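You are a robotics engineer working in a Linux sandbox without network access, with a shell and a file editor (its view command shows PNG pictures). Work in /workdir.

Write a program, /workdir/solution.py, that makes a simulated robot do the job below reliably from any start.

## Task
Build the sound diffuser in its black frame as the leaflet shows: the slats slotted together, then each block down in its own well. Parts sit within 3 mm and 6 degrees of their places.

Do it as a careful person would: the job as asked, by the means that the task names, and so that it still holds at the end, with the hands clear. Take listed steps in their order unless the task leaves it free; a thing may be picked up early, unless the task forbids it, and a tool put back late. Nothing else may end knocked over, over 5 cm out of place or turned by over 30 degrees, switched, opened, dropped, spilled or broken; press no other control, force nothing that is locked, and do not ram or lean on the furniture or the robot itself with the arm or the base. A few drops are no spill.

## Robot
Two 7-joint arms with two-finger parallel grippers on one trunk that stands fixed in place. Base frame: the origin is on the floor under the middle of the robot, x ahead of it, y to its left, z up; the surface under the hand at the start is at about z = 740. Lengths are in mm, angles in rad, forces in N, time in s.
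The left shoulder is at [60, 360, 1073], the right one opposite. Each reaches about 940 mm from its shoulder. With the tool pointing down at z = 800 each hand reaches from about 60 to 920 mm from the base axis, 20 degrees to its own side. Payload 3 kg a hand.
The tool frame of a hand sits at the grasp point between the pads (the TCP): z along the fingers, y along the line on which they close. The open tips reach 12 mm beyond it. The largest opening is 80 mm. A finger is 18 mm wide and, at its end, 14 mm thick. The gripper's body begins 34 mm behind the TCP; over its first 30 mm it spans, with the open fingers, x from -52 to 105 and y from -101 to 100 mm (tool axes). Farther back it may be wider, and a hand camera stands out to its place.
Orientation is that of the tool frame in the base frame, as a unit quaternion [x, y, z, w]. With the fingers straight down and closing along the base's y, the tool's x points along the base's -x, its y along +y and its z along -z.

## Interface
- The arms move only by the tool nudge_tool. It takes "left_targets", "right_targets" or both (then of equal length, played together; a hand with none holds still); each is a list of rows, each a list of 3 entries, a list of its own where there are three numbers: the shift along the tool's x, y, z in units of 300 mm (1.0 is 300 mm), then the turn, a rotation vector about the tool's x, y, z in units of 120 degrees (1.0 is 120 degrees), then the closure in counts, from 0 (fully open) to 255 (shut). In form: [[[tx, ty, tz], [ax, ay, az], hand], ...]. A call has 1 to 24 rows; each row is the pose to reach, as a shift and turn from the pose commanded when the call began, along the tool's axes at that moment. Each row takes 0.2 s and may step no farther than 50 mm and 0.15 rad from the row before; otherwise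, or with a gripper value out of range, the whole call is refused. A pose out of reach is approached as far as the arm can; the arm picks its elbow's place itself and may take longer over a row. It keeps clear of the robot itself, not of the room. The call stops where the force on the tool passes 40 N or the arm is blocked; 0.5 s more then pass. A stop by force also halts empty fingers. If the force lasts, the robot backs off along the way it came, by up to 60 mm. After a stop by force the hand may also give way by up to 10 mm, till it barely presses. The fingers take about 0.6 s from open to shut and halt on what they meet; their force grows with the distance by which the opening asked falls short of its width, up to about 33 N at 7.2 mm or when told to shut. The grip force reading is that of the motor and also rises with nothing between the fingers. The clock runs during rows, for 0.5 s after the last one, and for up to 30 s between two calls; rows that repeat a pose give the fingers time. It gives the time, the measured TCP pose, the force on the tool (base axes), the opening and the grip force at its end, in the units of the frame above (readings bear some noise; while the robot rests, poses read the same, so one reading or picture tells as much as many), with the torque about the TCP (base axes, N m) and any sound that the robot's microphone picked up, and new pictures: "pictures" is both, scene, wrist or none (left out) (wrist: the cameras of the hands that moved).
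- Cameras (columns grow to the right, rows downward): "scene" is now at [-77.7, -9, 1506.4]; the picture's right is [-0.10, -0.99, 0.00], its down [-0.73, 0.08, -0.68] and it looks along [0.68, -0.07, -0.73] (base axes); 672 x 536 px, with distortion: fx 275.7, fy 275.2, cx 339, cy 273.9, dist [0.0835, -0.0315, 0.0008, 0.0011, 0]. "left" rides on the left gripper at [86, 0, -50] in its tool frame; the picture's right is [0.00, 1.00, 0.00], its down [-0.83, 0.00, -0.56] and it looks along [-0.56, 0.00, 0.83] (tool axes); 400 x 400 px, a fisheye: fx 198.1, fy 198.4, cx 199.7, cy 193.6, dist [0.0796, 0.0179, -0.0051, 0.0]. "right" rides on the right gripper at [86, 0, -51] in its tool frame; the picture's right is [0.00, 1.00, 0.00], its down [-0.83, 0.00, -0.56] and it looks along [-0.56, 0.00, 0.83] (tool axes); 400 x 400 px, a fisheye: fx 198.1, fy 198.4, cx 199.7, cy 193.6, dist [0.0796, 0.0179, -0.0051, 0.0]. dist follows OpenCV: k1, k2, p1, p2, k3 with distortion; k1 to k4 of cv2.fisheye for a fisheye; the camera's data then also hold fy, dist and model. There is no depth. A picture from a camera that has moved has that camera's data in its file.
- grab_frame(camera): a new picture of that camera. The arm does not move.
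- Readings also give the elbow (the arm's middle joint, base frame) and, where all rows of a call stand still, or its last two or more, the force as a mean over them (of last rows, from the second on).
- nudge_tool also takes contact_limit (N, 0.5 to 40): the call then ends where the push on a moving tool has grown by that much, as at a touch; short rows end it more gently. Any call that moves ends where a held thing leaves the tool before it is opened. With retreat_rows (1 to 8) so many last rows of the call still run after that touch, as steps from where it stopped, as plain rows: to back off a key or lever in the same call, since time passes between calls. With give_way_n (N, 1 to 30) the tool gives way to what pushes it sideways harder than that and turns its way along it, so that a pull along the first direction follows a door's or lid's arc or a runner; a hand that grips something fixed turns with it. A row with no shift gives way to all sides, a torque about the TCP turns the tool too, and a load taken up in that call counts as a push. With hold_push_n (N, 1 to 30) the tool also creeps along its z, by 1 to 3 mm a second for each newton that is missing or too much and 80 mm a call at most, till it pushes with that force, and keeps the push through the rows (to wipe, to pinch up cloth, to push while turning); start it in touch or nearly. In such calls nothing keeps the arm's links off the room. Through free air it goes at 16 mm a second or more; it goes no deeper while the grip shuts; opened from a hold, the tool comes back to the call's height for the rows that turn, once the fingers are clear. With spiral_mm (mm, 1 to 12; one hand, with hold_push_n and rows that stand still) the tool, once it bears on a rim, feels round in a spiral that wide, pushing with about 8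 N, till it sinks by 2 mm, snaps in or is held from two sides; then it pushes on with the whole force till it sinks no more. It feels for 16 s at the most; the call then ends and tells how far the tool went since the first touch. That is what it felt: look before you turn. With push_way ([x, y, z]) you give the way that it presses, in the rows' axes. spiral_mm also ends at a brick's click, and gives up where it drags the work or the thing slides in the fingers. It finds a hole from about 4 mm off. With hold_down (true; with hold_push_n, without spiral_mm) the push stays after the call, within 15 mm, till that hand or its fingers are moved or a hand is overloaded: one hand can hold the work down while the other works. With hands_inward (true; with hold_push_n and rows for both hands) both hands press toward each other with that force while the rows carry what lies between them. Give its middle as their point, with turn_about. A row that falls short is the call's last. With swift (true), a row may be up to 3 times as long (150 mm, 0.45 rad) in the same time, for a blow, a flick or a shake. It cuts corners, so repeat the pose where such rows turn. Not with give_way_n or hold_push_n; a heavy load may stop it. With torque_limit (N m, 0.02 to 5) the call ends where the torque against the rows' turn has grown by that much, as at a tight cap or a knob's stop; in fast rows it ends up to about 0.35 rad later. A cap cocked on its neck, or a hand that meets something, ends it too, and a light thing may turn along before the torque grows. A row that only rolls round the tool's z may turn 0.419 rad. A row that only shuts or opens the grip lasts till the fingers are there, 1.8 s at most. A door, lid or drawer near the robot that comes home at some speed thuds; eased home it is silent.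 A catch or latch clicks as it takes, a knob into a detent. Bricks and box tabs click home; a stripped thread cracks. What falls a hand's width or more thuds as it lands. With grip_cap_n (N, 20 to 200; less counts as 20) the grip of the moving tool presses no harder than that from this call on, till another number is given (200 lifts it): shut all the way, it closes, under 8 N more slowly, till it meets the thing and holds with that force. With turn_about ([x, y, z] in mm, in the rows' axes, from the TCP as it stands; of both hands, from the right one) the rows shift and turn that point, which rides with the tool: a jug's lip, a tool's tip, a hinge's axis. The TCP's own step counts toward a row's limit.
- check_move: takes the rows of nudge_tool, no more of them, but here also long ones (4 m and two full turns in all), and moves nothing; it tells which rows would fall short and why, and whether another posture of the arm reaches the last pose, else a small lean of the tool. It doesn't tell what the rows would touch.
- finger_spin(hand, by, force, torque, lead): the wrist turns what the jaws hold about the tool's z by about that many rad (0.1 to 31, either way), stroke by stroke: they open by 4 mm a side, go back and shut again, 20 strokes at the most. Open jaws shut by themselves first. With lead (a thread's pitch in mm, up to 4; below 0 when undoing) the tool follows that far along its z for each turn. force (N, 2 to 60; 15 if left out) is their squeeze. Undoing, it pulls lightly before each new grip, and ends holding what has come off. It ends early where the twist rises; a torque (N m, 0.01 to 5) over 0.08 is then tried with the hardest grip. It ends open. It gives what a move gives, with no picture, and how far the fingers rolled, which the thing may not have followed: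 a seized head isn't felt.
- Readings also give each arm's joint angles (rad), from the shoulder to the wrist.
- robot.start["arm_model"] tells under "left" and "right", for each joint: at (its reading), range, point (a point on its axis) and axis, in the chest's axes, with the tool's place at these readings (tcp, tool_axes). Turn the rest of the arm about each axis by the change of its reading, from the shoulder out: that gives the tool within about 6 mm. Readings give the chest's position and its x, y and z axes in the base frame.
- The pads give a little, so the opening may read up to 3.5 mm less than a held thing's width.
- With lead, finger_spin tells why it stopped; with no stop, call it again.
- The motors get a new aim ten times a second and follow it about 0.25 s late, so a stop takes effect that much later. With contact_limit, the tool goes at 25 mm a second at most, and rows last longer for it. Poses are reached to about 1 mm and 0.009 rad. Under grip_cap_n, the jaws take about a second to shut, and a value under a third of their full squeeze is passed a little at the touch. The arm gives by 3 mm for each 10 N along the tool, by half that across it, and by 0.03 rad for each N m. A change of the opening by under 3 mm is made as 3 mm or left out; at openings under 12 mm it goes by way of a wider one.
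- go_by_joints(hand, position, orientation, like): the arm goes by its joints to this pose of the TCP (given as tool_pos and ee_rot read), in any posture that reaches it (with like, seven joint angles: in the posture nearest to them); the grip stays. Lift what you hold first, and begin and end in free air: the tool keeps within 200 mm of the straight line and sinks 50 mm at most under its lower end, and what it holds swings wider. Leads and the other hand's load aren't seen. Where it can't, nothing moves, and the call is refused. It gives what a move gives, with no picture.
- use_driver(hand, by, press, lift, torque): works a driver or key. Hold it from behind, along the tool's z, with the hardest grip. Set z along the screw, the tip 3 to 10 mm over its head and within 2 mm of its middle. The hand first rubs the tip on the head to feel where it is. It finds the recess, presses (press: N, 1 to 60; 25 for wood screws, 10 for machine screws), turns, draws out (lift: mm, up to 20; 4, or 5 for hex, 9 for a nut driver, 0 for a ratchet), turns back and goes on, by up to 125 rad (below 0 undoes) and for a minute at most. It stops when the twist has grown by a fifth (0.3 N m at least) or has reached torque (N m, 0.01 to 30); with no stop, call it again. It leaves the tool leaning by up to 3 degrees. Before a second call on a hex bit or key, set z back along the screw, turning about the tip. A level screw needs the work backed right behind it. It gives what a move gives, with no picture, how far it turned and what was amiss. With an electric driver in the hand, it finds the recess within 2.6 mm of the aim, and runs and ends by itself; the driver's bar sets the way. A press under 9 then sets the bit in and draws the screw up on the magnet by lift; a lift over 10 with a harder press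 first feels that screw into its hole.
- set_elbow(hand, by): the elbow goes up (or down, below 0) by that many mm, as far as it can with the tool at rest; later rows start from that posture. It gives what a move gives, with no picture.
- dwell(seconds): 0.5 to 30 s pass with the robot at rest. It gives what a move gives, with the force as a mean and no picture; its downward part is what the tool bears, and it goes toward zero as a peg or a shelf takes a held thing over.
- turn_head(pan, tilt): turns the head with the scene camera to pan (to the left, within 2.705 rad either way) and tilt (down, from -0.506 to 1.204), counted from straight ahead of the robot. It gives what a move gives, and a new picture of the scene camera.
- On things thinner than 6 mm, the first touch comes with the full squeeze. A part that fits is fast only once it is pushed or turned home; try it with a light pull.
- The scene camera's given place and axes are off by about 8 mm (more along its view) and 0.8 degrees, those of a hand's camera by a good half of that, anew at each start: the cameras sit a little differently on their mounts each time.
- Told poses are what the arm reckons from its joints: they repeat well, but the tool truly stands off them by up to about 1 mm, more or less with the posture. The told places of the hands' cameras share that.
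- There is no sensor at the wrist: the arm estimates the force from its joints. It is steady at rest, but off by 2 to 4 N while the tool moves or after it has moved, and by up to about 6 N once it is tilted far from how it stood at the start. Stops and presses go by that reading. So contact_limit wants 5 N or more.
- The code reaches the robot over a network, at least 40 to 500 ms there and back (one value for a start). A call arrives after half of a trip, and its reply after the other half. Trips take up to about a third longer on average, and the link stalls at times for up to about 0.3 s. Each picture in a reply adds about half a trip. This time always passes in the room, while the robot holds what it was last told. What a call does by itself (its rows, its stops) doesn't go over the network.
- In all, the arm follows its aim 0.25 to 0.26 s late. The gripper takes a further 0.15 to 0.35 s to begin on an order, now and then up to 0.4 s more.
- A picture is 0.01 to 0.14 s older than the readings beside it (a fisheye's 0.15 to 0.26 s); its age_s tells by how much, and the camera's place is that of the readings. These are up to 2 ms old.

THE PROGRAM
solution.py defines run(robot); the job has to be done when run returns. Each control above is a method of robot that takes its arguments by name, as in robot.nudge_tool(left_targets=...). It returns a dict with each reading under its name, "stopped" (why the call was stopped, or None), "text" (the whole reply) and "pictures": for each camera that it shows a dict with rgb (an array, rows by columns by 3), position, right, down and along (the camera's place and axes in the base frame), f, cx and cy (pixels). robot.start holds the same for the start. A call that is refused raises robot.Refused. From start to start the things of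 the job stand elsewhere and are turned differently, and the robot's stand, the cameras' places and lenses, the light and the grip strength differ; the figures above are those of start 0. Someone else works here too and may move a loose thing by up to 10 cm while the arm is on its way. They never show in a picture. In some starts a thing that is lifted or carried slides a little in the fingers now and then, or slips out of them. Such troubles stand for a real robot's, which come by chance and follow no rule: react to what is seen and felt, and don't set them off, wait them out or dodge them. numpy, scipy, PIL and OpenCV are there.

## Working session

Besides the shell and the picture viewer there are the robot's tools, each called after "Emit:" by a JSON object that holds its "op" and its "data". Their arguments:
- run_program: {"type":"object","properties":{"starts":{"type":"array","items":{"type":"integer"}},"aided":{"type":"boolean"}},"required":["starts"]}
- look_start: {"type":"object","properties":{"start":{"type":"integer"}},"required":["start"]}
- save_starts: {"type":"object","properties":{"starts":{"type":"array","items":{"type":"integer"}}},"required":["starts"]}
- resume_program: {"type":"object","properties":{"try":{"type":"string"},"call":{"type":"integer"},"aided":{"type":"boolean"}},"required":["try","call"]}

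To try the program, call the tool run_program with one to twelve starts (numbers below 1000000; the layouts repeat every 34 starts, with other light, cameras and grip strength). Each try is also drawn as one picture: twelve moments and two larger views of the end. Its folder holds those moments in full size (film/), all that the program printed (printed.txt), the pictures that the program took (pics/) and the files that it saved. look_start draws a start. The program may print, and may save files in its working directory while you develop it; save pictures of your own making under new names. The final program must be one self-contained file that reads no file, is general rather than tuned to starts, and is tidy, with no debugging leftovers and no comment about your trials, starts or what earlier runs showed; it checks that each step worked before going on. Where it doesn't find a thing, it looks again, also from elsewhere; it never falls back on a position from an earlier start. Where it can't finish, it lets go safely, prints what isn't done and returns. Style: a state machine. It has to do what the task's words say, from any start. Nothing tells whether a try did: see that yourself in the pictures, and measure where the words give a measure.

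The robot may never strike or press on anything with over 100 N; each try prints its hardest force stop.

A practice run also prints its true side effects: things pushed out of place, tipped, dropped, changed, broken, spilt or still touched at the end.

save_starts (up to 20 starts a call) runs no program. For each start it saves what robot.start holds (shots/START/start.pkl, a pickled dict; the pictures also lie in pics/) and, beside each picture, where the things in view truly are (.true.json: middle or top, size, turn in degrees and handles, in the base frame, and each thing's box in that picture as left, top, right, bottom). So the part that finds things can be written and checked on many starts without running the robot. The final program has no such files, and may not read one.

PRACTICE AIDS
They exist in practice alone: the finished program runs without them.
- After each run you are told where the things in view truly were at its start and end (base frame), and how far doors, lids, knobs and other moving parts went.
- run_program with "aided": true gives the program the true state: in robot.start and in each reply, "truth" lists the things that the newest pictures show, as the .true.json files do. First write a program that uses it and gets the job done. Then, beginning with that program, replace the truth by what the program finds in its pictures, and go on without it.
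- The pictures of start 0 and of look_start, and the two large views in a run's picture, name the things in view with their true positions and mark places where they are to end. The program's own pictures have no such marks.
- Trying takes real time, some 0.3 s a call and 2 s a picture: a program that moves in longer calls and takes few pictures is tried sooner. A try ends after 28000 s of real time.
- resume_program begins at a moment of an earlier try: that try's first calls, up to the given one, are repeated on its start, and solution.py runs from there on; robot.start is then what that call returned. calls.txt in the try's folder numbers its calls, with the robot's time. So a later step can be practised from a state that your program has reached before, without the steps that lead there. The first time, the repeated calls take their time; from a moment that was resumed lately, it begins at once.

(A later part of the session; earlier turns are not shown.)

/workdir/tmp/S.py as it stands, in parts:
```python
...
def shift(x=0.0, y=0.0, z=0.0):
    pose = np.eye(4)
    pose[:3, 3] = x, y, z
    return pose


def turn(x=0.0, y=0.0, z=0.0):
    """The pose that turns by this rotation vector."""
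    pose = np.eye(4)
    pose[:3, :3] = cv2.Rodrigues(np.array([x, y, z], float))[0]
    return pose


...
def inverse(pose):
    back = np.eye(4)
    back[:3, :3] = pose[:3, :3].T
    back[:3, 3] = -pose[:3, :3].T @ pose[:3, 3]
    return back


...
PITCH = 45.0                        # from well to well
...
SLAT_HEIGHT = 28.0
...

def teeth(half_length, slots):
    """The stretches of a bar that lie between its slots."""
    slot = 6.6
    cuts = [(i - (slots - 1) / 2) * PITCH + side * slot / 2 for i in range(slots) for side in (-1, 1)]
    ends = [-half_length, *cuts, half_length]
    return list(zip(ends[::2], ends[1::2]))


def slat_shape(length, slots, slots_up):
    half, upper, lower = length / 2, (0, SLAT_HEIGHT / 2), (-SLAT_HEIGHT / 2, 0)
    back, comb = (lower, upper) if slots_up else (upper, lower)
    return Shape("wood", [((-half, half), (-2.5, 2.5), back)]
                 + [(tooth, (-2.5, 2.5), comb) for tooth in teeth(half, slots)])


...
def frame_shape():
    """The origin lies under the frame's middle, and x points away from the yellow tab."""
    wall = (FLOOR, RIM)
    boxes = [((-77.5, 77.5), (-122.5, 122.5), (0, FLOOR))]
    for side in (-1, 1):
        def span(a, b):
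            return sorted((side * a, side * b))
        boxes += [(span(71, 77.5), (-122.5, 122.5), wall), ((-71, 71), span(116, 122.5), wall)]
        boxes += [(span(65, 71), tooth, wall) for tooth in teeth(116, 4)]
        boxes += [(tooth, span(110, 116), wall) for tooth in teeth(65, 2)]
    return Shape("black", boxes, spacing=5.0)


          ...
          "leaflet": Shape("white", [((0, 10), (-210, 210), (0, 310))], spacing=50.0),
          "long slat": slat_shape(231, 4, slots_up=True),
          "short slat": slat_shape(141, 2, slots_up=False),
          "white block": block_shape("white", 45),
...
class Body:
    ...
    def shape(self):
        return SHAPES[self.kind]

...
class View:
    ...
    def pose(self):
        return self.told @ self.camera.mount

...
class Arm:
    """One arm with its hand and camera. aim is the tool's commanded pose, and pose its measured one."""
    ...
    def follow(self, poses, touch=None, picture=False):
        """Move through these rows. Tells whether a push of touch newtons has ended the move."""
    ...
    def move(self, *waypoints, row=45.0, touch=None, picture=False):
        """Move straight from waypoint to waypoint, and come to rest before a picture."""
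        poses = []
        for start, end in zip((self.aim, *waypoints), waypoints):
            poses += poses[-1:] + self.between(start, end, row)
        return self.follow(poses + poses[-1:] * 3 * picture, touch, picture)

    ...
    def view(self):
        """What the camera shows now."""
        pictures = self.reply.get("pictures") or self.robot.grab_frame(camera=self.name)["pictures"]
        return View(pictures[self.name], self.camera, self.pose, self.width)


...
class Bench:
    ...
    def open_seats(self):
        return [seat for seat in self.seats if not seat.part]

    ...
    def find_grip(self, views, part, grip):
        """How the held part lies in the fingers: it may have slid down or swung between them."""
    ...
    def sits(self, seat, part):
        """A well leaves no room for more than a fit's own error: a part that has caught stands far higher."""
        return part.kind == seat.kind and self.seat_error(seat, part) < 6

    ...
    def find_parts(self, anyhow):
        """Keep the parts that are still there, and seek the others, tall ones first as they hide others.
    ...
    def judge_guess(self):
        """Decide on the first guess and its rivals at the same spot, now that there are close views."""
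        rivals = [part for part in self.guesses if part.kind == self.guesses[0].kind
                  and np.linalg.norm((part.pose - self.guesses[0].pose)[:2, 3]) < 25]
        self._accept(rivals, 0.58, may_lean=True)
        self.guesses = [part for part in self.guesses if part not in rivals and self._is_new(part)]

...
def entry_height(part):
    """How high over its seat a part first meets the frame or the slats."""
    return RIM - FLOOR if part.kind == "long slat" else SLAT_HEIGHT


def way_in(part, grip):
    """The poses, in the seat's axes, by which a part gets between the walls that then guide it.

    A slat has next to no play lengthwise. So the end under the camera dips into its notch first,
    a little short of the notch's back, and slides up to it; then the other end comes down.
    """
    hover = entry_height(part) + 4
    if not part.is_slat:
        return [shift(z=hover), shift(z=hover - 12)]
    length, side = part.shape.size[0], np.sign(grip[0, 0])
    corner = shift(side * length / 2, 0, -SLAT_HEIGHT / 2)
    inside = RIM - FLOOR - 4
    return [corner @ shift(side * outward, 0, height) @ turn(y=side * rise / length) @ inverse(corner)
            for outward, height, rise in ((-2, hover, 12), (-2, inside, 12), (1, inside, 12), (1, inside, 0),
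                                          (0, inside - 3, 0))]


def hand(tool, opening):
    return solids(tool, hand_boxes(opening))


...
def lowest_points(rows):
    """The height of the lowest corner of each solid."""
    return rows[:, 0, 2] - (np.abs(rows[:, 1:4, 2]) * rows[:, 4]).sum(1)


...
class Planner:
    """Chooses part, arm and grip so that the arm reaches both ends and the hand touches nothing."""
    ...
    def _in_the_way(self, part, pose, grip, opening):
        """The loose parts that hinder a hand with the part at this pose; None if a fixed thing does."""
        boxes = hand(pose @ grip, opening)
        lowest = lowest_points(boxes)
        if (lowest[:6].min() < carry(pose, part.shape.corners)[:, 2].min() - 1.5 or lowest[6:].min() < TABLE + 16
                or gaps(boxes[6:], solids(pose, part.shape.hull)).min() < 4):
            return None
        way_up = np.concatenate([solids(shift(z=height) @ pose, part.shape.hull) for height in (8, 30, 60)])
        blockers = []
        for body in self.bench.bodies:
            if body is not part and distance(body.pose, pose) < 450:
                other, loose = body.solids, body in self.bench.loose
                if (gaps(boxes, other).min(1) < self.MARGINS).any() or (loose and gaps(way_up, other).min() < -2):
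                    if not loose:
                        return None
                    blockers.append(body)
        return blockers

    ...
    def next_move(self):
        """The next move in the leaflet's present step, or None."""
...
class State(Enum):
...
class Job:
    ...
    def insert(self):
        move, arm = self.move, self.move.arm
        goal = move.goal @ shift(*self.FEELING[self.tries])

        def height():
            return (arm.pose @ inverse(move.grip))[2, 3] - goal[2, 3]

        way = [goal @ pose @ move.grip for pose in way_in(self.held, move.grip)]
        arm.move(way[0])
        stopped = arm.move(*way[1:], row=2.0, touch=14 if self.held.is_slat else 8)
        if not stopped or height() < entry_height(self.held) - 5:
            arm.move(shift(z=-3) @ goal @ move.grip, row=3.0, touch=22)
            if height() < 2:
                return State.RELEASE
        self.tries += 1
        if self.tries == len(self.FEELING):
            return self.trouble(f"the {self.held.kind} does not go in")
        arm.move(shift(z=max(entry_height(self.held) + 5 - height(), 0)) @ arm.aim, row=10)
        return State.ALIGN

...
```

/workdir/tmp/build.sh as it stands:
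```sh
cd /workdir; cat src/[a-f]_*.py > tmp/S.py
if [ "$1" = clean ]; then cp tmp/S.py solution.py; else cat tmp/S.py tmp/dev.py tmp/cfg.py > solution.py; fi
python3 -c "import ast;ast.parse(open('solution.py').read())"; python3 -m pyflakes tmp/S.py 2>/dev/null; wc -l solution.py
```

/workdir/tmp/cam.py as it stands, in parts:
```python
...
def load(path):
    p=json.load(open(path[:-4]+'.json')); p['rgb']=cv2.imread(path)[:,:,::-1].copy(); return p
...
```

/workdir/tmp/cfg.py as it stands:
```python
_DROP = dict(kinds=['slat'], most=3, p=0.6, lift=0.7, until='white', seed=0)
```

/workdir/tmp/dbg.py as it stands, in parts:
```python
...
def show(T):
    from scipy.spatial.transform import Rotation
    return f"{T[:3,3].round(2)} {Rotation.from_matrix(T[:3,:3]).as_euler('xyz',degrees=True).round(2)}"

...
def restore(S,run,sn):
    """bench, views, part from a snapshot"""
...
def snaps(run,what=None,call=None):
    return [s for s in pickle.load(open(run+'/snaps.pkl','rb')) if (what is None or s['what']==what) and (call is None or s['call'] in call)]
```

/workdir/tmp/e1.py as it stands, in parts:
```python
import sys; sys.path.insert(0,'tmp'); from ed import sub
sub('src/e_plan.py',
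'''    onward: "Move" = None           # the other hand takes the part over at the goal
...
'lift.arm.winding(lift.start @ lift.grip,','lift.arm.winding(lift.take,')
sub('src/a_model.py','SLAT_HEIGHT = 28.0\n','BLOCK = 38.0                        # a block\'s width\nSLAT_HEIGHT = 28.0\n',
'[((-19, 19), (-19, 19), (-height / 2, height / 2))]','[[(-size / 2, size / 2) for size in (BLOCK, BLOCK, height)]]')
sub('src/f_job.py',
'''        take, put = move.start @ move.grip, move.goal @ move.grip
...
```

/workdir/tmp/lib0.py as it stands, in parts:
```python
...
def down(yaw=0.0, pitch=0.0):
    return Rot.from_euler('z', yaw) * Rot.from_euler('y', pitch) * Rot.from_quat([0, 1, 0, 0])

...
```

```bash
cd /workdir && python3 - <<'E'
import sys; sys.path.insert(0,'tmp'); from ed import sub
sub('src/a_model.py','''def teeth(half_length, slots):
    """The stretches of a bar that lie between its slots."""
    slot = 6.6
    cuts = [(i - (slots - 1) / 2) * PITCH + side * slot / 2 for''','''def teeth(half_length, slots, width):
    """The stretches of a bar that lie between its slots."""
    cuts = [(i - (slots - 1) / 2) * PITCH + side * width / 2 for''',
'teeth(half, slots)])','teeth(half, slots, 6.6)])','teeth(116, 4)','teeth(116, 4, 7.0)','teeth(65, 2)','teeth(65, 2, 7.0)',
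'slat_shape(231,','slat_shape(230.5,','slat_shape(141,','slat_shape(140.5,')
s=open('src/e_plan.py').read(); a=s.index('def way_in'); b=s.index('def hand(')
s=s[:a]+'''def way_in(part, grip):
    """The rows, in the seat's axes, by which a part gets between the walls that then guide it.

    A slat has next to no play. So the end under the camera dips into its notch first, a little short
    of the notch's back, and slides up to it; then the other end comes down. All the while the slat
    weaves from side to side, so that an end that bears on the rim drops in.
    """
    hover = entry_height(part) + 4
    if not part.is_slat:
        return [shift(z=hover - sunk) for sunk in range(0, 13, 2)]
    length, side = part.shape.size[0], np.sign(grip[0, 0])
    corner = shift(side * length / 2, 0, -SLAT_HEIGHT / 2)
    stations = np.array([(-2, hover, 15), (-2, 9, 15), (1, 9, 15), (1, 9, 0), (0, 7, 0)])
    rows = [row for a, b in itertools.pairwise(stations) for row in np.linspace(a, b, int(1.2 * abs(b - a).max()) + 2)]
    return [corner @ shift(side * outward, 1.4 * np.sin(k), height) @ turn(y=side * rise / length) @ inverse(corner)
            for k, (outward, height, rise) in enumerate(rows)]


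'''+s[b:]
open('src/e_plan.py','w').write(s)
sub('src/e_plan.py','''        boxes = hand(pose @ grip, opening)
        lowest = lowest_points(boxes)
''','''        boxes = hand(pose @ grip, opening)
        lowest = lowest_points(boxes)
        if part.is_slat and abs(pose[2, 2]) < 0.7:
            boxes[:2, 0, 2] += 3.5          # the finger tips may touch what a flat slat lies on
''')
sub('src/f_job.py','''        stopped = arm.move(*way[1:], row=2.0, touch=14 if self.held.is_slat else 8)
        if not stopped or height() < entry_height(self.held) - 5:
            arm.move(shift(z=-3) @ goal @ move.grip, row=3.0, touch=22)
            if height() < 2:
                return State.RELEASE
''','''        stopped = arm.follow(way[1:], touch=14 if self.held.is_slat else 8)
        if not stopped or height() < entry_height(self.held) - 5:
            arm.move(shift(z=-5) @ goal @ move.grip, row=3.0, touch=22)
            doubtful = height() > 2
            arm.move(arm.pose, picture=doubtful)
            if doubtful:
                move.grip = self.bench.find_grip([arm.view()], self.held, move.grip)
            if not doubtful or self.bench.sits(move.seat, self.held):
                return State.RELEASE
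''')
E
echo "_DROP = dict(kinds=['slat'], most=3, p=0.5, lift=0.7, until='white', seed=0)" > tmp/cfg.py; sh tmp/build.sh; cat > tmp/t14.py <<'E'
# re-plan offline from the last snapshot of a run
import sys; sys.path.insert(0,'/workdir/tmp')
from dbg import *
import S
run=glob.glob('runs/'+sys.argv[1])[0]; call=int(sys.argv[2])
sn=[s for s in snaps(run) if s['what'] in('parts','judge') and s['call']<=call][-1]; b,V,_=restore(S,run,sn); b.views=V
if sn['what']=='judge': b.guesses=[S.Body(k,p) for k,p in sn['extra']]; b.judge_guess()
else: b.find_parts(True)
class Rob: Refused=KeyError
r=Rob(); r.start=pickle.load(open(run+'/calls.pkl','rb'))[0]
arms=[S.Arm(r,'left'),S.Arm(r,'right')]; P=S.Planner(b,arms,lambda m:True); t=time.time()
print([(p.kind,show(p.pose)) for p in b.loose if p.kind==b.open_seats[0].kind])
m=P.next_move(); print(time.time()-t, m and (m.arm.name,m.part.kind,show(m.take),show(m.goal),m.cost,m.opening,m.slant,m.onward is not None))
E
python3 tmp/t14.py 013_start41 73; python3 tmp/t14.py 012_start20 321
```

```text
1757 solution.py
[('long slat', '[ 616.67 -132.47  769.47] [-88.48  -3.68  92.05]')]
0.3304259777069092 ('left', 'long slat', '[613.76 -43.39 785.96] [-178.47   -8.68   91.92]', '[520.   0. 979.] [45.  0.  0.]', np.float64(6.2318091350600575), 48.0, 0, True)
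[('green block', '[ 866.43 -303.8   761.48] [-166.88   89.02  -79.25]')]
21.901499271392822 ('right', 'green block', '[ 864.84 -303.59  773.34] [-169.78   -0.95  -92.37]', '[ 771.57 -509.16  759.  ] [-0. 90.  0.]', np.float64(5.608559169483108), np.float64(61.316125578789226), np.float64(-0.17453292519943295), False)<sys>:0: UserWarning: Gimbal lock detected. Setting third angle to zero since it is not possible to uniquely determine all angles.
```

Emit:
{"op": "run_program", "data": {"starts": [41,54,35,47,57,61]}}

```text
start 41: the program crashed; ended at 222 s after 66 calls; force stops 0; side effects: diffuser long0 is still touched; picture: runs/014_start41/film.png
truly, at the start (base frame, mm): long slat middle [734.0, 155.0, 758.0], turned -90.0 degrees; long slat middle [770.0, 155.0, 758.0], turned -90.0 degrees; short slat middle [590.0, 155.0, 758.0], turned -90.0 degrees; short slat middle [626.0, 155.0, 758.0], turned -90.0 degrees; short slat middle [662.0, 155.0, 758.0], turned -90.0 degrees; short slat middle [698.0, 155.0, 758.0], turned -90.0 degrees; white wooden block middle [605.0, -475.0, 766.0], turned -90.0 degrees; white wooden block middle [441.0, -340.0, 762.0], turned 98.0 degrees; white wooden block middle [539.0, -305.0, 762.0], turned 151.0 degrees; white wooden block middle [675.0, -475.0, 766.0], turned -90.0 degrees; orange wooden block middle [675.0, -405.0, 776.0], turned -90.0 degrees; orange wooden block middle [675.0, -335.0, 776.0], turned -90.0 degrees; orange wooden block middle [745.0, -475.0, 776.0], turned -90.0 degrees; orange wooden block middle [745.0, -405.0, 776.0], turned -90.0 degrees; green wooden block middle [745.0, -335.0, 786.0], turned -90.0 degrees; green wooden block middle [815.0, -475.0, 786.0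], turned -90.0 degrees
truly, at the end (base frame, mm): long slat middle [683.0, -141.0, 772.0], turned -90.0 degrees; long slat middle [770.0, 155.0, 758.0], turned -90.0 degrees; short slat middle [590.0, 155.0, 758.0], turned -90.0 degrees; short slat middle [626.0, 155.0, 758.0], turned -90.0 degrees; short slat middle [662.0, 155.0, 758.0], turned -90.0 degrees; short slat middle [698.0, 155.0, 758.0], turned -90.0 degrees; white wooden block middle [605.0, -475.0, 766.0], turned -90.0 degrees; white wooden block middle [441.0, -340.0, 762.0], turned 98.0 degrees; white wooden block middle [539.0, -305.0, 762.0], turned 151.0 degrees; white wooden block middle [675.0, -475.0, 766.0], turned -90.0 degrees; orange wooden block middle [675.0, -405.0, 776.0], turned -90.0 degrees; orange wooden block middle [675.0, -335.0, 776.0], turned -90.0 degrees; orange wooden block middle [745.0, -475.0, 776.0], turned -90.0 degrees; orange wooden block middle [745.0, -405.0, 776.0], turned -90.0 degrees; green wooden block middle [745.0, -335.0, 786.0], turned -90.0 degrees; green wooden block middle [815.0, -475.0, 786.0], turned -90.0 degrees
Trouble: the part has slipped from the fingers.
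Traceback (most recent call last):
  File "solution.py", line 1751, in run
    try: rob.job.run()
         ~~~~~~~~~~~^^
  File "solution.py", line 1335, in run
    state = getattr(self, state.name.lower())()
  File "solution.py", line 1729, in g
    t = _tm.process_time(); _p(f'#{len(rob.calls)} t{rob.t:.0f}', n.upper()); r = f(s); t = _tm.process_time() - t
                                                                                  ~^^^
  File "solution.py", line 1558, in insert
    arm.move(arm.pose, picture=doubtful)
    ~~~~~~~~^^^^^^^^^^^^^^^^^^^^^^^^^^^^
  File "solution.py", line 747, in move
    return self.follow(poses + poses[-1:] * 3 * picture, touch, picture)
                               ~~~~~~~~~~~~~~~^~~~~~~~~
TypeError: can't multiply sequence by non-int of type 'numpy.bool'

start 54: the program crashed; ended at 142 s after 46 calls; force stops 0; side effects: diffuser long0 is still touched; picture: runs/014_start54/film.png
truly, at the start (base frame, mm): long slat middle [784.0, 205.0, 758.0], turned -90.0 degrees; long slat middle [820.0, 205.0, 758.0], turned -90.0 degrees; short slat middle [640.0, 205.0, 758.0], turned -90.0 degrees; short slat middle [676.0, 205.0, 758.0], turned -90.0 degrees; short slat middle [712.0, 205.0, 758.0], turned -90.0 degrees; short slat middle [748.0, 205.0, 758.0], turned -90.0 degrees; white wooden block middle [655.0, -425.0, 766.0], turned -90.0 degrees; white wooden block middle [576.0, -328.0, 762.0], turned -111.0 degrees; white wooden block middle [655.0, -285.0, 766.0], turned -90.0 degrees; white wooden block middle [725.0, -425.0, 766.0], turned -90.0 degrees; orange wooden block middle [725.0, -355.0, 776.0], turned -90.0 degrees; orange wooden block middle [725.0, -285.0, 776.0], turned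 -90.0 degrees; orange wooden block middle [795.0, -425.0, 776.0], turned -90.0 degrees; orange wooden block middle [795.0, -355.0, 776.0], turned -90.0 degrees; green wooden block middle [795.0, -285.0, 786.0], turned -90.0 degrees; green wooden block middle [865.0, -425.0, 786.0], turned -90.0 degrees
truly, at the end (base frame, mm): long slat middle [733.0, -90.0, 772.0], turned -90.0 degrees; long slat middle [820.0, 205.0, 758.0], turned -90.0 degrees; short slat middle [640.0, 205.0, 758.0], turned -90.0 degrees; short slat middle [676.0, 205.0, 758.0], turned -90.0 degrees; short slat middle [712.0, 205.0, 758.0], turned -90.0 degrees; short slat middle [748.0, 205.0, 758.0], turned -90.0 degrees; white wooden block middle [655.0, -425.0, 766.0], turned -90.0 degrees; white wooden block middle [576.0, -328.0, 762.0], turned -111.0 degrees; white wooden block middle [655.0, -285.0, 766.0], turned -90.0 degrees; white wooden block middle [725.0, -425.0, 766.0], turned -90.0 degrees; orange wooden block middle [725.0, -355.0, 776.0], turned -90.0 degrees; orange wooden block middle [725.0, -285.0, 776.0], turned -90.0 degrees; orange wooden block middle [795.0, -425.0, 776.0], turned -90.0 degrees; orange wooden block middle [795.0, -355.0, 776.0], turned -90.0 degrees; green wooden block middle [795.0, -285.0, 786.0], turned -90.0 degrees; green wooden block middle [865.0, -425.0, 786.0], turned -90.0 degrees
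Traceback (most recent call last):
  File "solution.py", line 1751, in run
    try: rob.job.run()
         ~~~~~~~~~~~^^
  File "solution.py", line 1335, in run
    state = getattr(self, state.name.lower())()
  File "solution.py", line 1729, in g
    t = _tm.process_time(); _p(f'#{len(rob.calls)} t{rob.t:.0f}', n.upper()); r = f(s); t = _tm.process_time() - t
                                                                                  ~^^^
  File "solution.py", line 1558, in insert
    arm.move(arm.pose, picture=doubtful)
    ~~~~~~~~^^^^^^^^^^^^^^^^^^^^^^^^^^^^
  File "solution.py", line 747, in move
    return self.follow(poses + poses[-1:] * 3 * picture, touch, picture)
                               ~~~~~~~~~~~~~~~^~~~~~~~~
TypeError: can't multiply sequence by non-int of type 'numpy.bool'

start 35: the program crashed; ended at 438 s after 114 calls; force stops 0; side effects: diffuser long0 is still touched; picture: runs/014_start35/film.png
truly, at the start (base frame, mm): long slat middle [684.0, 155.0, 758.0], turned -90.0 degrees; long slat middle [720.0, 155.0, 758.0], turned -90.0 degrees; short slat middle [540.0, 155.0, 758.0], turned -90.0 degrees; short slat middle [576.0, 155.0, 758.0], turned -90.0 degrees; short slat middle [612.0, 155.0, 758.0], turned -90.0 degrees; short slat middle [648.0, 155.0, 758.0], turned -90.0 degrees; white wooden block middle [557.0, -463.0, 766.0], turned -91.0 degrees; white wooden block middle [559.0, -393.0, 766.0], turned -91.0 degrees; white wooden block middle [453.0, -299.0, 762.0], turned 76.0 degrees; white wooden block middle [627.0, -465.0, 766.0], turned -91.0 degrees; orange wooden block middle [629.0, -395.0, 776.0], turned -91.0 degrees; orange wooden block middle [631.0, -325.0, 776.0], turned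 -91.0 degrees; orange wooden block middle [697.0, -466.0, 776.0], turned -91.0 degrees; orange wooden block middle [699.0, -396.0, 776.0], turned -91.0 degrees; green wooden block middle [701.0, -326.0, 786.0], turned -91.0 degrees; green wooden block middle [767.0, -468.0, 786.0], turned -91.0 degrees
truly, at the end (base frame, mm): long slat middle [632.0, -139.0, 772.0], turned -90.0 degrees; long slat middle [720.0, 155.0, 758.0], turned -90.0 degrees; short slat middle [540.0, 155.0, 758.0], turned -90.0 degrees; short slat middle [576.0, 155.0, 758.0], turned -90.0 degrees; short slat middle [612.0, 155.0, 758.0], turned -90.0 degrees; short slat middle [648.0, 155.0, 758.0], turned -90.0 degrees; white wooden block middle [557.0, -463.0, 766.0], turned -91.0 degrees; white wooden block middle [559.0, -393.0, 766.0], turned -91.0 degrees; white wooden block middle [453.0, -299.0, 762.0], turned 76.0 degrees; white wooden block middle [627.0, -465.0, 766.0], turned -91.0 degrees; orange wooden block middle [629.0, -395.0, 776.0], turned -91.0 degrees; orange wooden block middle [631.0, -325.0, 776.0], turned -91.0 degrees; orange wooden block middle [697.0, -466.0, 776.0], turned -91.0 degrees; orange wooden block middle [699.0, -396.0, 776.0], turned -91.0 degrees; green wooden block middle [701.0, -326.0, 786.0], turned -91.0 degrees; green wooden block middle [767.0, -468.0, 786.0], turned -91.0 degrees
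Trouble: the part has slipped from the fingers.
Trouble: the part has slipped from the fingers.
Trouble: the part has slipped from the fingers.
Traceback (most recent call last):
  File "solution.py", line 1751, in run
    try: rob.job.run()
         ~~~~~~~~~~~^^
  File "solution.py", line 1335, in run
    state = getattr(self, state.name.lower())()
  File "solution.py", line 1729, in g
    t = _tm.process_time(); _p(f'#{len(rob.calls)} t{rob.t:.0f}', n.upper()); r = f(s); t = _tm.process_time() - t
                                                                                  ~^^^
  File "solution.py", line 1558, in insert
    arm.move(arm.pose, picture=doubtful)
    ~~~~~~~~^^^^^^^^^^^^^^^^^^^^^^^^^^^^
  File "solution.py", line 747, in move
    return self.follow(poses + poses[-1:] * 3 * picture, touch, picture)
                               ~~~~~~~~~~~~~~~^~~~~~~~~
TypeError: can't multiply sequence by non-int of type 'numpy.bool'

start 47: the program crashed; ended at 142 s after 47 calls; force stops 0; side effects: diffuser long0 is still touched; picture: runs/014_start47/film.png
truly, at the start (base frame, mm): long slat middle [684.0, 305.0, 758.0], turned -90.0 degrees; long slat middle [720.0, 305.0, 758.0], turned -90.0 degrees; short slat middle [540.0, 305.0, 758.0], turned -90.0 degrees; short slat middle [576.0, 305.0, 758.0], turned -90.0 degrees; short slat middle [612.0, 305.0, 758.0], turned -90.0 degrees; short slat middle [648.0, 305.0, 758.0], turned -90.0 degrees; white wooden block middle [559.0, -352.0, 766.0], turned -85.0 degrees; white wooden block middle [422.0, -167.0, 762.0], turned 69.0 degrees; white wooden block middle [561.0, -215.0, 766.0], turned 108.0 degrees; white wooden block middle [629.0, -347.0, 766.0], turned -85.0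 degrees; orange wooden block middle [623.0, -277.0, 776.0], turned -85.0 degrees; orange wooden block middle [617.0, -207.0, 776.0], turned -85.0 degrees; orange wooden block middle [699.0, -341.0, 776.0], turned -85.0 degrees; orange wooden block middle [693.0, -271.0, 776.0], turned -85.0 degrees; green wooden block middle [687.0, -201.0, 786.0], turned -85.0 degrees; green wooden block middle [768.0, -335.0, 786.0], turned -85.0 degrees
truly, at the end (base frame, mm): long slat middle [633.0, 10.0, 772.0], turned -90.0 degrees; long slat middle [720.0, 305.0, 758.0], turned -90.0 degrees; short slat middle [540.0, 305.0, 758.0], turned -90.0 degrees; short slat middle [576.0, 305.0, 758.0], turned -90.0 degrees; short slat middle [612.0, 305.0, 758.0], turned -90.0 degrees; short slat middle [648.0, 305.0, 758.0], turned -90.0 degrees; white wooden block middle [559.0, -352.0, 766.0], turned -85.0 degrees; white wooden block middle [422.0, -167.0, 762.0], turned 69.0 degrees; white wooden block middle [561.0, -215.0, 766.0], turned 108.0 degrees; white wooden block middle [629.0, -347.0, 766.0], turned -85.0 degrees; orange wooden block middle [623.0, -277.0, 776.0], turned -85.0 degrees; orange wooden block middle [617.0, -207.0, 776.0], turned -85.0 degrees; orange wooden block middle [699.0, -341.0, 776.0], turned -85.0 degrees; orange wooden block middle [693.0, -271.0, 776.0], turned -85.0 degrees; green wooden block middle [687.0, -201.0, 786.0], turned -85.0 degrees; green wooden block middle [768.0, -335.0, 786.0], turned -85.0 degrees
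Traceback (most recent call last):
  File "solution.py", line 1751, in run
    try: rob.job.run()
         ~~~~~~~~~~~^^
  File "solution.py", line 1335, in run
    state = getattr(self, state.name.lower())()
  File "solution.py", line 1729, in g
    t = _tm.process_time(); _p(f'#{len(rob.calls)} t{rob.t:.0f}', n.upper()); r = f(s); t = _tm.process_time() - t
                                                                                  ~^^^
  File "solution.py", line 1558, in insert
    arm.move(arm.pose, picture=doubtful)
    ~~~~~~~~^^^^^^^^^^^^^^^^^^^^^^^^^^^^
  File "solution.py", line 747, in move
    return self.follow(poses + poses[-1:] * 3 * picture, touch, picture)
                               ~~~~~~~~~~~~~~~^~~~~~~~~
TypeError: can't multiply sequence by non-int of type 'numpy.bool'

start 57: the program ran to its end; ended at 284 s after 60 calls; force stops 0; side effects: none; picture: runs/014_start57/film.png
truly, at the start (base frame, mm): long slat middle [784.0, 305.0, 758.0], turned -90.0 degrees; long slat middle [820.0, 305.0, 758.0], turned -90.0 degrees; short slat middle [640.0, 305.0, 758.0], turned -90.0 degrees; short slat middle [676.0, 305.0, 758.0], turned -90.0 degrees; short slat middle [712.0, 305.0, 758.0], turned -90.0 degrees; short slat middle [748.0, 305.0, 758.0], turned -90.0 degrees; white wooden block middle [655.0, -325.0, 766.0], turned -90.0 degrees; white wooden block middle [577.0, -153.0, 762.0], turned 120.0 degrees; white wooden block middle [545.0, -233.0, 762.0], turned -86.0 degrees; white wooden block middle [725.0, -325.0, 766.0], turned -90.0 degrees; orange wooden block middle [725.0, -255.0, 776.0], turned -90.0 degrees; orange wooden block middle [725.0, -185.0, 776.0], turned -90.0 degrees; orange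 wooden block middle [795.0, -325.0, 776.0], turned -90.0 degrees; orange wooden block middle [795.0, -255.0, 776.0], turned -90.0 degrees; green wooden block middle [795.0, -185.0, 786.0], turned -90.0 degrees; green wooden block middle [865.0, -325.0, 786.0], turned -90.0 degrees
truly, at the end (base frame, mm): long slat middle [799.0, 306.0, 752.0], turned -90.0 degrees; long slat middle [820.0, 305.0, 758.0], turned -90.0 degrees; short slat middle [640.0, 305.0, 758.0], turned -90.0 degrees; short slat middle [676.0, 305.0, 758.0], turned -90.0 degrees; short slat middle [712.0, 305.0, 758.0], turned -90.0 degrees; short slat middle [748.0, 305.0, 758.0], turned -90.0 degrees; white wooden block middle [655.0, -325.0, 766.0], turned -90.0 degrees; white wooden block middle [577.0, -153.0, 762.0], turned 120.0 degrees; white wooden block middle [545.0, -233.0, 762.0], turned -86.0 degrees; white wooden block middle [725.0, -325.0, 766.0], turned -90.0 degrees; orange wooden block middle [725.0, -255.0, 776.0], turned -90.0 degrees; orange wooden block middle [725.0, -185.0, 776.0], turned -90.0 degrees; orange wooden block middle [795.0, -325.0, 776.0], turned -90.0 degrees; orange wooden block middle [795.0, -255.0, 776.0], turned -90.0 degrees; green wooden block middle [795.0, -185.0, 786.0], turned -90.0 degrees; green wooden block middle [865.0, -325.0, 786.0], turned -90.0 degrees
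Trouble: the part has slipped from the fingers.
Trouble: no way is seen to place a long slat.
Trouble: no way is seen to place a long slat.
Not done: long slat, row 1; long slat, row 2; short slat, column 1; short slat, column 2; short slat, column 3; short slat, column 4; white block, row 1, column 2; white block, row 2, column 5; white block, row 3, column 1; white block, row 3, column 3; orange block, row 1, column 4; orange block, row 2, column 1; orange block, row 3, column 2; orange block, row 3, column 5; green block, row 1, column 1; green block, row 1, column 5; green block, row 2, column 4; brown block, row 1, column 3; brown block, row 2, column 2; brown block, row 3, column 4.

start 61: the program ran to its end; ended at 567 s after 144 calls; force stops 0; side effects: none; picture: runs/014_start61/film.png
truly, at the start (base frame, mm): long slat middle [784.0, 155.0, 758.0], turned -90.0 degrees; long slat middle [820.0, 155.0, 758.0], turned -90.0 degrees; short slat middle [640.0, 155.0, 758.0], turned -90.0 degrees; short slat middle [676.0, 155.0, 758.0], turned -90.0 degrees; short slat middle [712.0, 155.0, 758.0], turned -90.0 degrees; short slat middle [748.0, 155.0, 758.0], turned -90.0 degrees; white wooden block middle [658.0, -470.0, 766.0], turned -89.0 degrees; white wooden block middle [556.0, -269.0, 762.0], turned 93.0 degrees; white wooden block middle [543.0, -335.0, 762.0], turned 39.0 degrees; white wooden block middle [728.0, -469.0, 766.0], turned -89.0 degrees; orange wooden block middle [727.0, -399.0, 776.0], turned -89.0 degrees; orange wooden block middle [727.0, -329.0, 776.0], turned -89.0 degrees; orange wooden block middle [798.0, -469.0, 776.0], turned -89.0 degrees; orange wooden block middle [797.0, -399.0,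 776.0], turned -89.0 degrees; green wooden block middle [797.0, -329.0, 786.0], turned -89.0 degrees; green wooden block middle [868.0, -468.0, 786.0], turned -89.0 degrees
truly, at the end (base frame, mm): long slat middle [771.0, 154.0, 755.0], turned -88.0 degrees; long slat middle [814.0, 155.0, 755.0], turned -90.0 degrees; short slat middle [641.0, 156.0, 758.0], turned -90.0 degrees; short slat middle [677.0, 156.0, 758.0], turned -90.0 degrees; short slat middle [713.0, 156.0, 758.0], turned -90.0 degrees; short slat middle [749.0, 155.0, 758.0], turned -90.0 degrees; white wooden block middle [658.0, -470.0, 766.0], turned -89.0 degrees; white wooden block middle [556.0, -269.0, 762.0], turned 93.0 degrees; white wooden block middle [543.0, -335.0, 762.0], turned 39.0 degrees; white wooden block middle [728.0, -469.0, 766.0], turned -89.0 degrees; orange wooden block middle [727.0, -399.0, 776.0], turned -89.0 degrees; orange wooden block middle [727.0, -329.0, 776.0], turned -89.0 degrees; orange wooden block middle [798.0, -469.0, 776.0], turned -89.0 degrees; orange wooden block middle [797.0, -399.0, 776.0], turned -89.0 degrees; green wooden block middle [797.0, -329.0, 786.0], turned -89.0 degrees; green wooden block middle [868.0, -468.0, 786.0], turned -89.0 degrees
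Trouble: the part has slipped from the fingers.
Trouble: the fingers have missed the long slat.
Trouble: the fingers have missed the long slat.
Trouble: the part has slipped from the fingers.
Trouble: the part has slipped from the fingers.
Trouble: no way is seen to place a long slat.
Not done: long slat, row 1; long slat, row 2; short slat, column 1; short slat, column 2; short slat, column 3; short slat, column 4; white block, row 1, column 2; white block, row 2, column 5; white block, row 3, column 1; white block, row 3, column 3; orange block, row 1, column 4; orange block, row 2, column 1; orange block, row 3, column 2; orange block, row 3, column 5; green block, row 1, column 1; green block, row 1, column 5; green block, row 2, column 4; brown block, row 1, column 3; brown block, row 2, column 2; brown block, row 3, column 4.
```

```bash
cd /workdir && ls && wc -l src/*.py && cat tmp/cfg.py tmp/build.sh tmp/dev.py
```

```text
pics
runs
shots
solution.py
src
start0
tmp
  283 src/a_model.py
  335 src/b_vision.py
  154 src/c_arm.py
  250 src/d_bench.py
  265 src/e_plan.py
  356 src/f_job.py
 1643 total
_DROP = dict(kinds=['slat'], most=3, p=0.5, lift=0.7, until='white', seed=0)
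cd /workdir; cat src/[a-f]_*.py > tmp/S.py
if [ "$1" = clean ]; then cp tmp/S.py solution.py; else cat tmp/S.py tmp/dev.py tmp/cfg.py > solution.py; fi
python3 -c "import ast;ast.parse(open('solution.py').read())"; python3 -m pyflakes tmp/S.py 2>/dev/null; wc -l solution.py


# ======================= development add-on (not part of the final file) =======================
import pickle as _pk, time as _tm
np.set_printoptions(suppress=True, precision=2, linewidth=200)
_LOG = []; _RNG = []
def _p(*a): _LOG.append(' '.join(str(x) for x in a))
def _sh(T): return f"{T[:3,3].round(1)}{Rotation.from_matrix(T[:3,:3]).as_euler('xyz',degrees=True).round(1)}"
def _wrap(cls, name, after):
    f = getattr(cls, name)
    def g(s, *a, **k):
        pre = [x.pose.copy() for x in a if isinstance(x, Body)]
        r = f(s, *a, **k); after(s, a, k, r, pre); return r
    setattr(cls, name, g)
class _Rec:
    def __init__(s, r): s._r = r; s.start = r.start; s.Refused = r.Refused; s.calls = []; s.t = 0; s.n = 0
    job = None; plan = None; done = 0
    def _due(s, k):
        j = s.job
        if not (s.plan and j.held and 'contact_limit' not in k and j.move.arm.name + '_targets' in k): return False
        rows = k[j.move.arm.name + '_targets']
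        if rows[0][2] < 250 or np.linalg.norm(rows[-1][0]) < 0.05: return False
        s.plan[0] -= 1
        return s.plan[0] < 0
    def _drop(s, k):
        arm = s.job.move.arm; key = arm.name + '_targets'; rows = k[key]; cut = int(s.plan[1] * max(len(rows) - 4, 1)); s.plan = None; s.done += 1
        g = round(255 * (1 - (arm.width + 8) / 80))
        s._r.nudge_tool(**{key: rows[:cut] + [[r[0], r[1], g] for r in rows[cut:cut + 3]]})
        o = s._r.nudge_tool(**{key: [[[0, 0, 0], [0, 0, 0], 255]] * 2})
        _p('   DROPPED on purpose at', o[arm.name + '_tool_pos'])
        o['stopped'] = 'the held thing left the tool'; return o
    def __getattr__(s, n):
        def g(**k):
            s.n += 1
            try: o = s._drop(k) if n == 'nudge_tool' and s._due(k) else getattr(s._r, n)(**k)
            except s._r.Refused as e:
                s.calls.append((n, k, str(e))); _p('REFUSED', n, e); raise
            c = dict(o); c.pop('truth', None)
            if c.get('pictures'): c['pictures'] = {h: {kk: vv for kk, vv in p.items() if kk != 'rgb'} for h, p in c['pictures'].items()}
            s.calls.append((n, k, c)); s.t = o.get('time_s', s.t)
            if n == 'check_move' and 'fall short' in o['text']: _p('   check', o['text'][:300])
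            if n == 'go_by_joints': _p('   joints', k['hand'], o[k['hand'] + '_elbow'])
            return o
        return g
_SNAP = []
def _snap(what, b, views, part=None, extra=None):
    bodies = b.bodies
    _SNAP.append(dict(what=what, call=_ROB[0].n, views=[(v.tag, v.tool, v.opening_, v.camera.mount.copy()) for v in views],
        frame=b.frame and b.frame.pose.copy(), leaflet=b.leaflet and b.leaflet.pose.copy(), seats=[s.part and s.part.pose.copy() for s in b.seats] if False else [None if s.part is None else s.part.pose.copy() for s in b.seats],
        loose=[(p.kind, p.pose.copy()) for p in b.loose], part=None if part is None else (part.kind, part.pose.copy(), bodies.index(part) if part in bodies else None), extra=extra))
_ROB = []
def _pre(cls, name, before):
    f = getattr(cls, name)
    def g(s, *a, **k):
        before(s, a, k); return f(s, *a, **k)
    setattr(cls, name, g)
def _hooks(rob):
    _ROB.append(rob)
    def vw(s, a, k, r, p): r.tag = (rob.n, s.name); r.opening_ = s.width
    _wrap(Arm, 'view', vw)
    _pre(Bench, 'track_frame', lambda s, a, k: _snap('frame', s, a[0], None, (a[1:], k)))
    _pre(Bench, 'find_parts', lambda s, a, k: _snap('parts', s, s.views, None, a + tuple(k.values())))
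    _pre(Bench, 'judge_guess', lambda s, a, k: (_snap('judge', s, s.views, None, [(g.kind, g.pose.copy()) for g in s.guesses]), _p('   guess', s.guesses[0].kind, _sh(s.guesses[0].pose), round(s.guesses[0].mark, 2), 'of', len(s.guesses)), setattr(s, 'g0', s.guesses[0]), setattr(s, 'l0', list(s.loose))))
    _wrap(Bench, 'judge_guess', lambda s, a, k, r, p: _p('   judged', round(s.g0.mark, 2), [f'{b.kind} {_sh(b.pose)} {b.mark:.2f}' for b in s.loose if b not in s.l0], 'missing', dict(s.missing)))
    _wrap(Bench, '_settle', lambda s, a, k, r, p: setattr(a[0], 'mark', r))
    _pre(Bench, 'find_grip', lambda s, a, k: _snap('grip', s, a[0], a[1], a[2]))
    _pre(Bench, 'examine', lambda s, a, k: len(a[0]) <= 3 and _snap('examine', s, a[0], a[1], a[2:]))
    _wrap(Bench, 'track_frame', lambda s, a, k, r, p: _p('   frame', round(r, 2), _sh(s.frame.pose)))
    _wrap(Bench, 'calibrate', lambda s, a, k, r, p: _p('   mount', r, _sh(a[0][0].camera.mount), _sh(s.frame.pose)))
    _wrap(Bench, 'find_leaflet', lambda s, a, k, r, p: _p('   leaflet', s.leaflet and _sh(s.leaflet.pose)))
    _wrap(Bench, 'find_parts', lambda s, a, k, r, p: _p('   parts', *[f'\n      {b.kind} {_sh(b.pose)} {getattr(b,"mark",0):.2f}' for b in s.loose], '\n      missing', dict(s.missing)))
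    def ex(s, a, k, r, p):
        a[1].mark = r
        if len(a[0]) <= 3: _p('   examine', a[1].kind, round(r, 2), 'moved', _sh(inverse(p[0]) @ a[1].pose))
    _wrap(Bench, 'examine', ex)
    _wrap(Bench, 'find_grip', lambda s, a, k, r, p: _p('   grip', round(support([Matches(a[0][0], a[1], s.bodies, 2)]), 2), 'part moved in tool', _sh(inverse(r) @ a[2])))
    def fo(s, a, k, r, p):
        if len(a) > 1 and a[1] or k.get('touch'):
            _p('   touch', a[1] if len(a) > 1 else k.get('touch'), 'STOP' if r else 'free', 'short of end', (s.pose[:3, 3] - a[0][-1][:3, 3]).round(1), 'F', s.reply[s.name + '_contact_force'], 'T', s.reply[s.name + '_torque'])
    _wrap(Arm, 'follow', fo)
    for st in State:
        n = st.name.lower()
        if hasattr(Job, n):
            def mk(n, f):
                def g(s):
                    t = _tm.process_time(); _p(f'#{len(rob.calls)} t{rob.t:.0f}', n.upper()); r = f(s); t = _tm.process_time() - t
                    if t > 3: _p(f'   cpu {t:.0f}')
                    m = s.move
                    if n == 'plan' and m and r is State.APPROACH:
                        _p('==', m.arm.name, m.seat.name if m.seat else ('handover ' if m.onward else 'aside ') + m.part.kind, 'from', _sh(m.start), 'to', _sh(m.goal), 'grip', _sh(m.grip @ DOWN), 'cost', round(m.cost, 1), 'open', round(m.opening), 'slant', round(m.slant / DEGREE))
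                    if n == 'plan' and m and r is State.APPROACH:
                        rob.plan = None
                        if any(w in m.part.kind for w in _DROP['kinds']) and rob.done < _DROP['most'] and _RNG[0].random() < _DROP['p']:
                            rob.plan = [0, 0.7 * _RNG[0].random()] if _RNG[0].random() < _DROP['lift'] else [1, _RNG[0].random()]
                        if _DROP['until'] and _DROP['until'] in s.bench.open_seats[0].kind: return State.FINISH
                    if n == 'insert': _p('   end at', _sh(inverse(m.goal) @ m.arm.pose @ inverse(m.grip)), 'tries', s.tries)
                    if n == 'grasp': _p('   width', m.arm.width)
                    return r
                return g
            setattr(Job, n, mk(n, getattr(Job, n)))
    _wrap(Job, 'trouble', lambda s, a, k, r, p: _p('!!! TROUBLE', a[0]))
def run(robot):
    rob = _Rec(robot); _hooks(rob); Job.MOST_TROUBLES = 9 + _DROP['most']
    _RNG.append(np.random.default_rng(_DROP['seed'] + int(robot.start['pictures']['scene']['rgb'][::40, ::40].sum())))
    import builtins
    g = globals(); g['print'] = lambda *a: builtins.print(*a) if not str(a[0]).startswith('Placed') else None
    rob.job = Job(rob)
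    try: rob.job.run()
    finally:
        open('log.txt', 'w').write('\n'.join(_LOG) + '\n')
        st = dict(robot.start); st.pop('pictures', None); st.pop('truth', None)
        _pk.dump(_SNAP, open('snaps.pkl', 'wb'))
        _pk.dump((st, rob.calls), open('calls.pkl', 'wb'))
```

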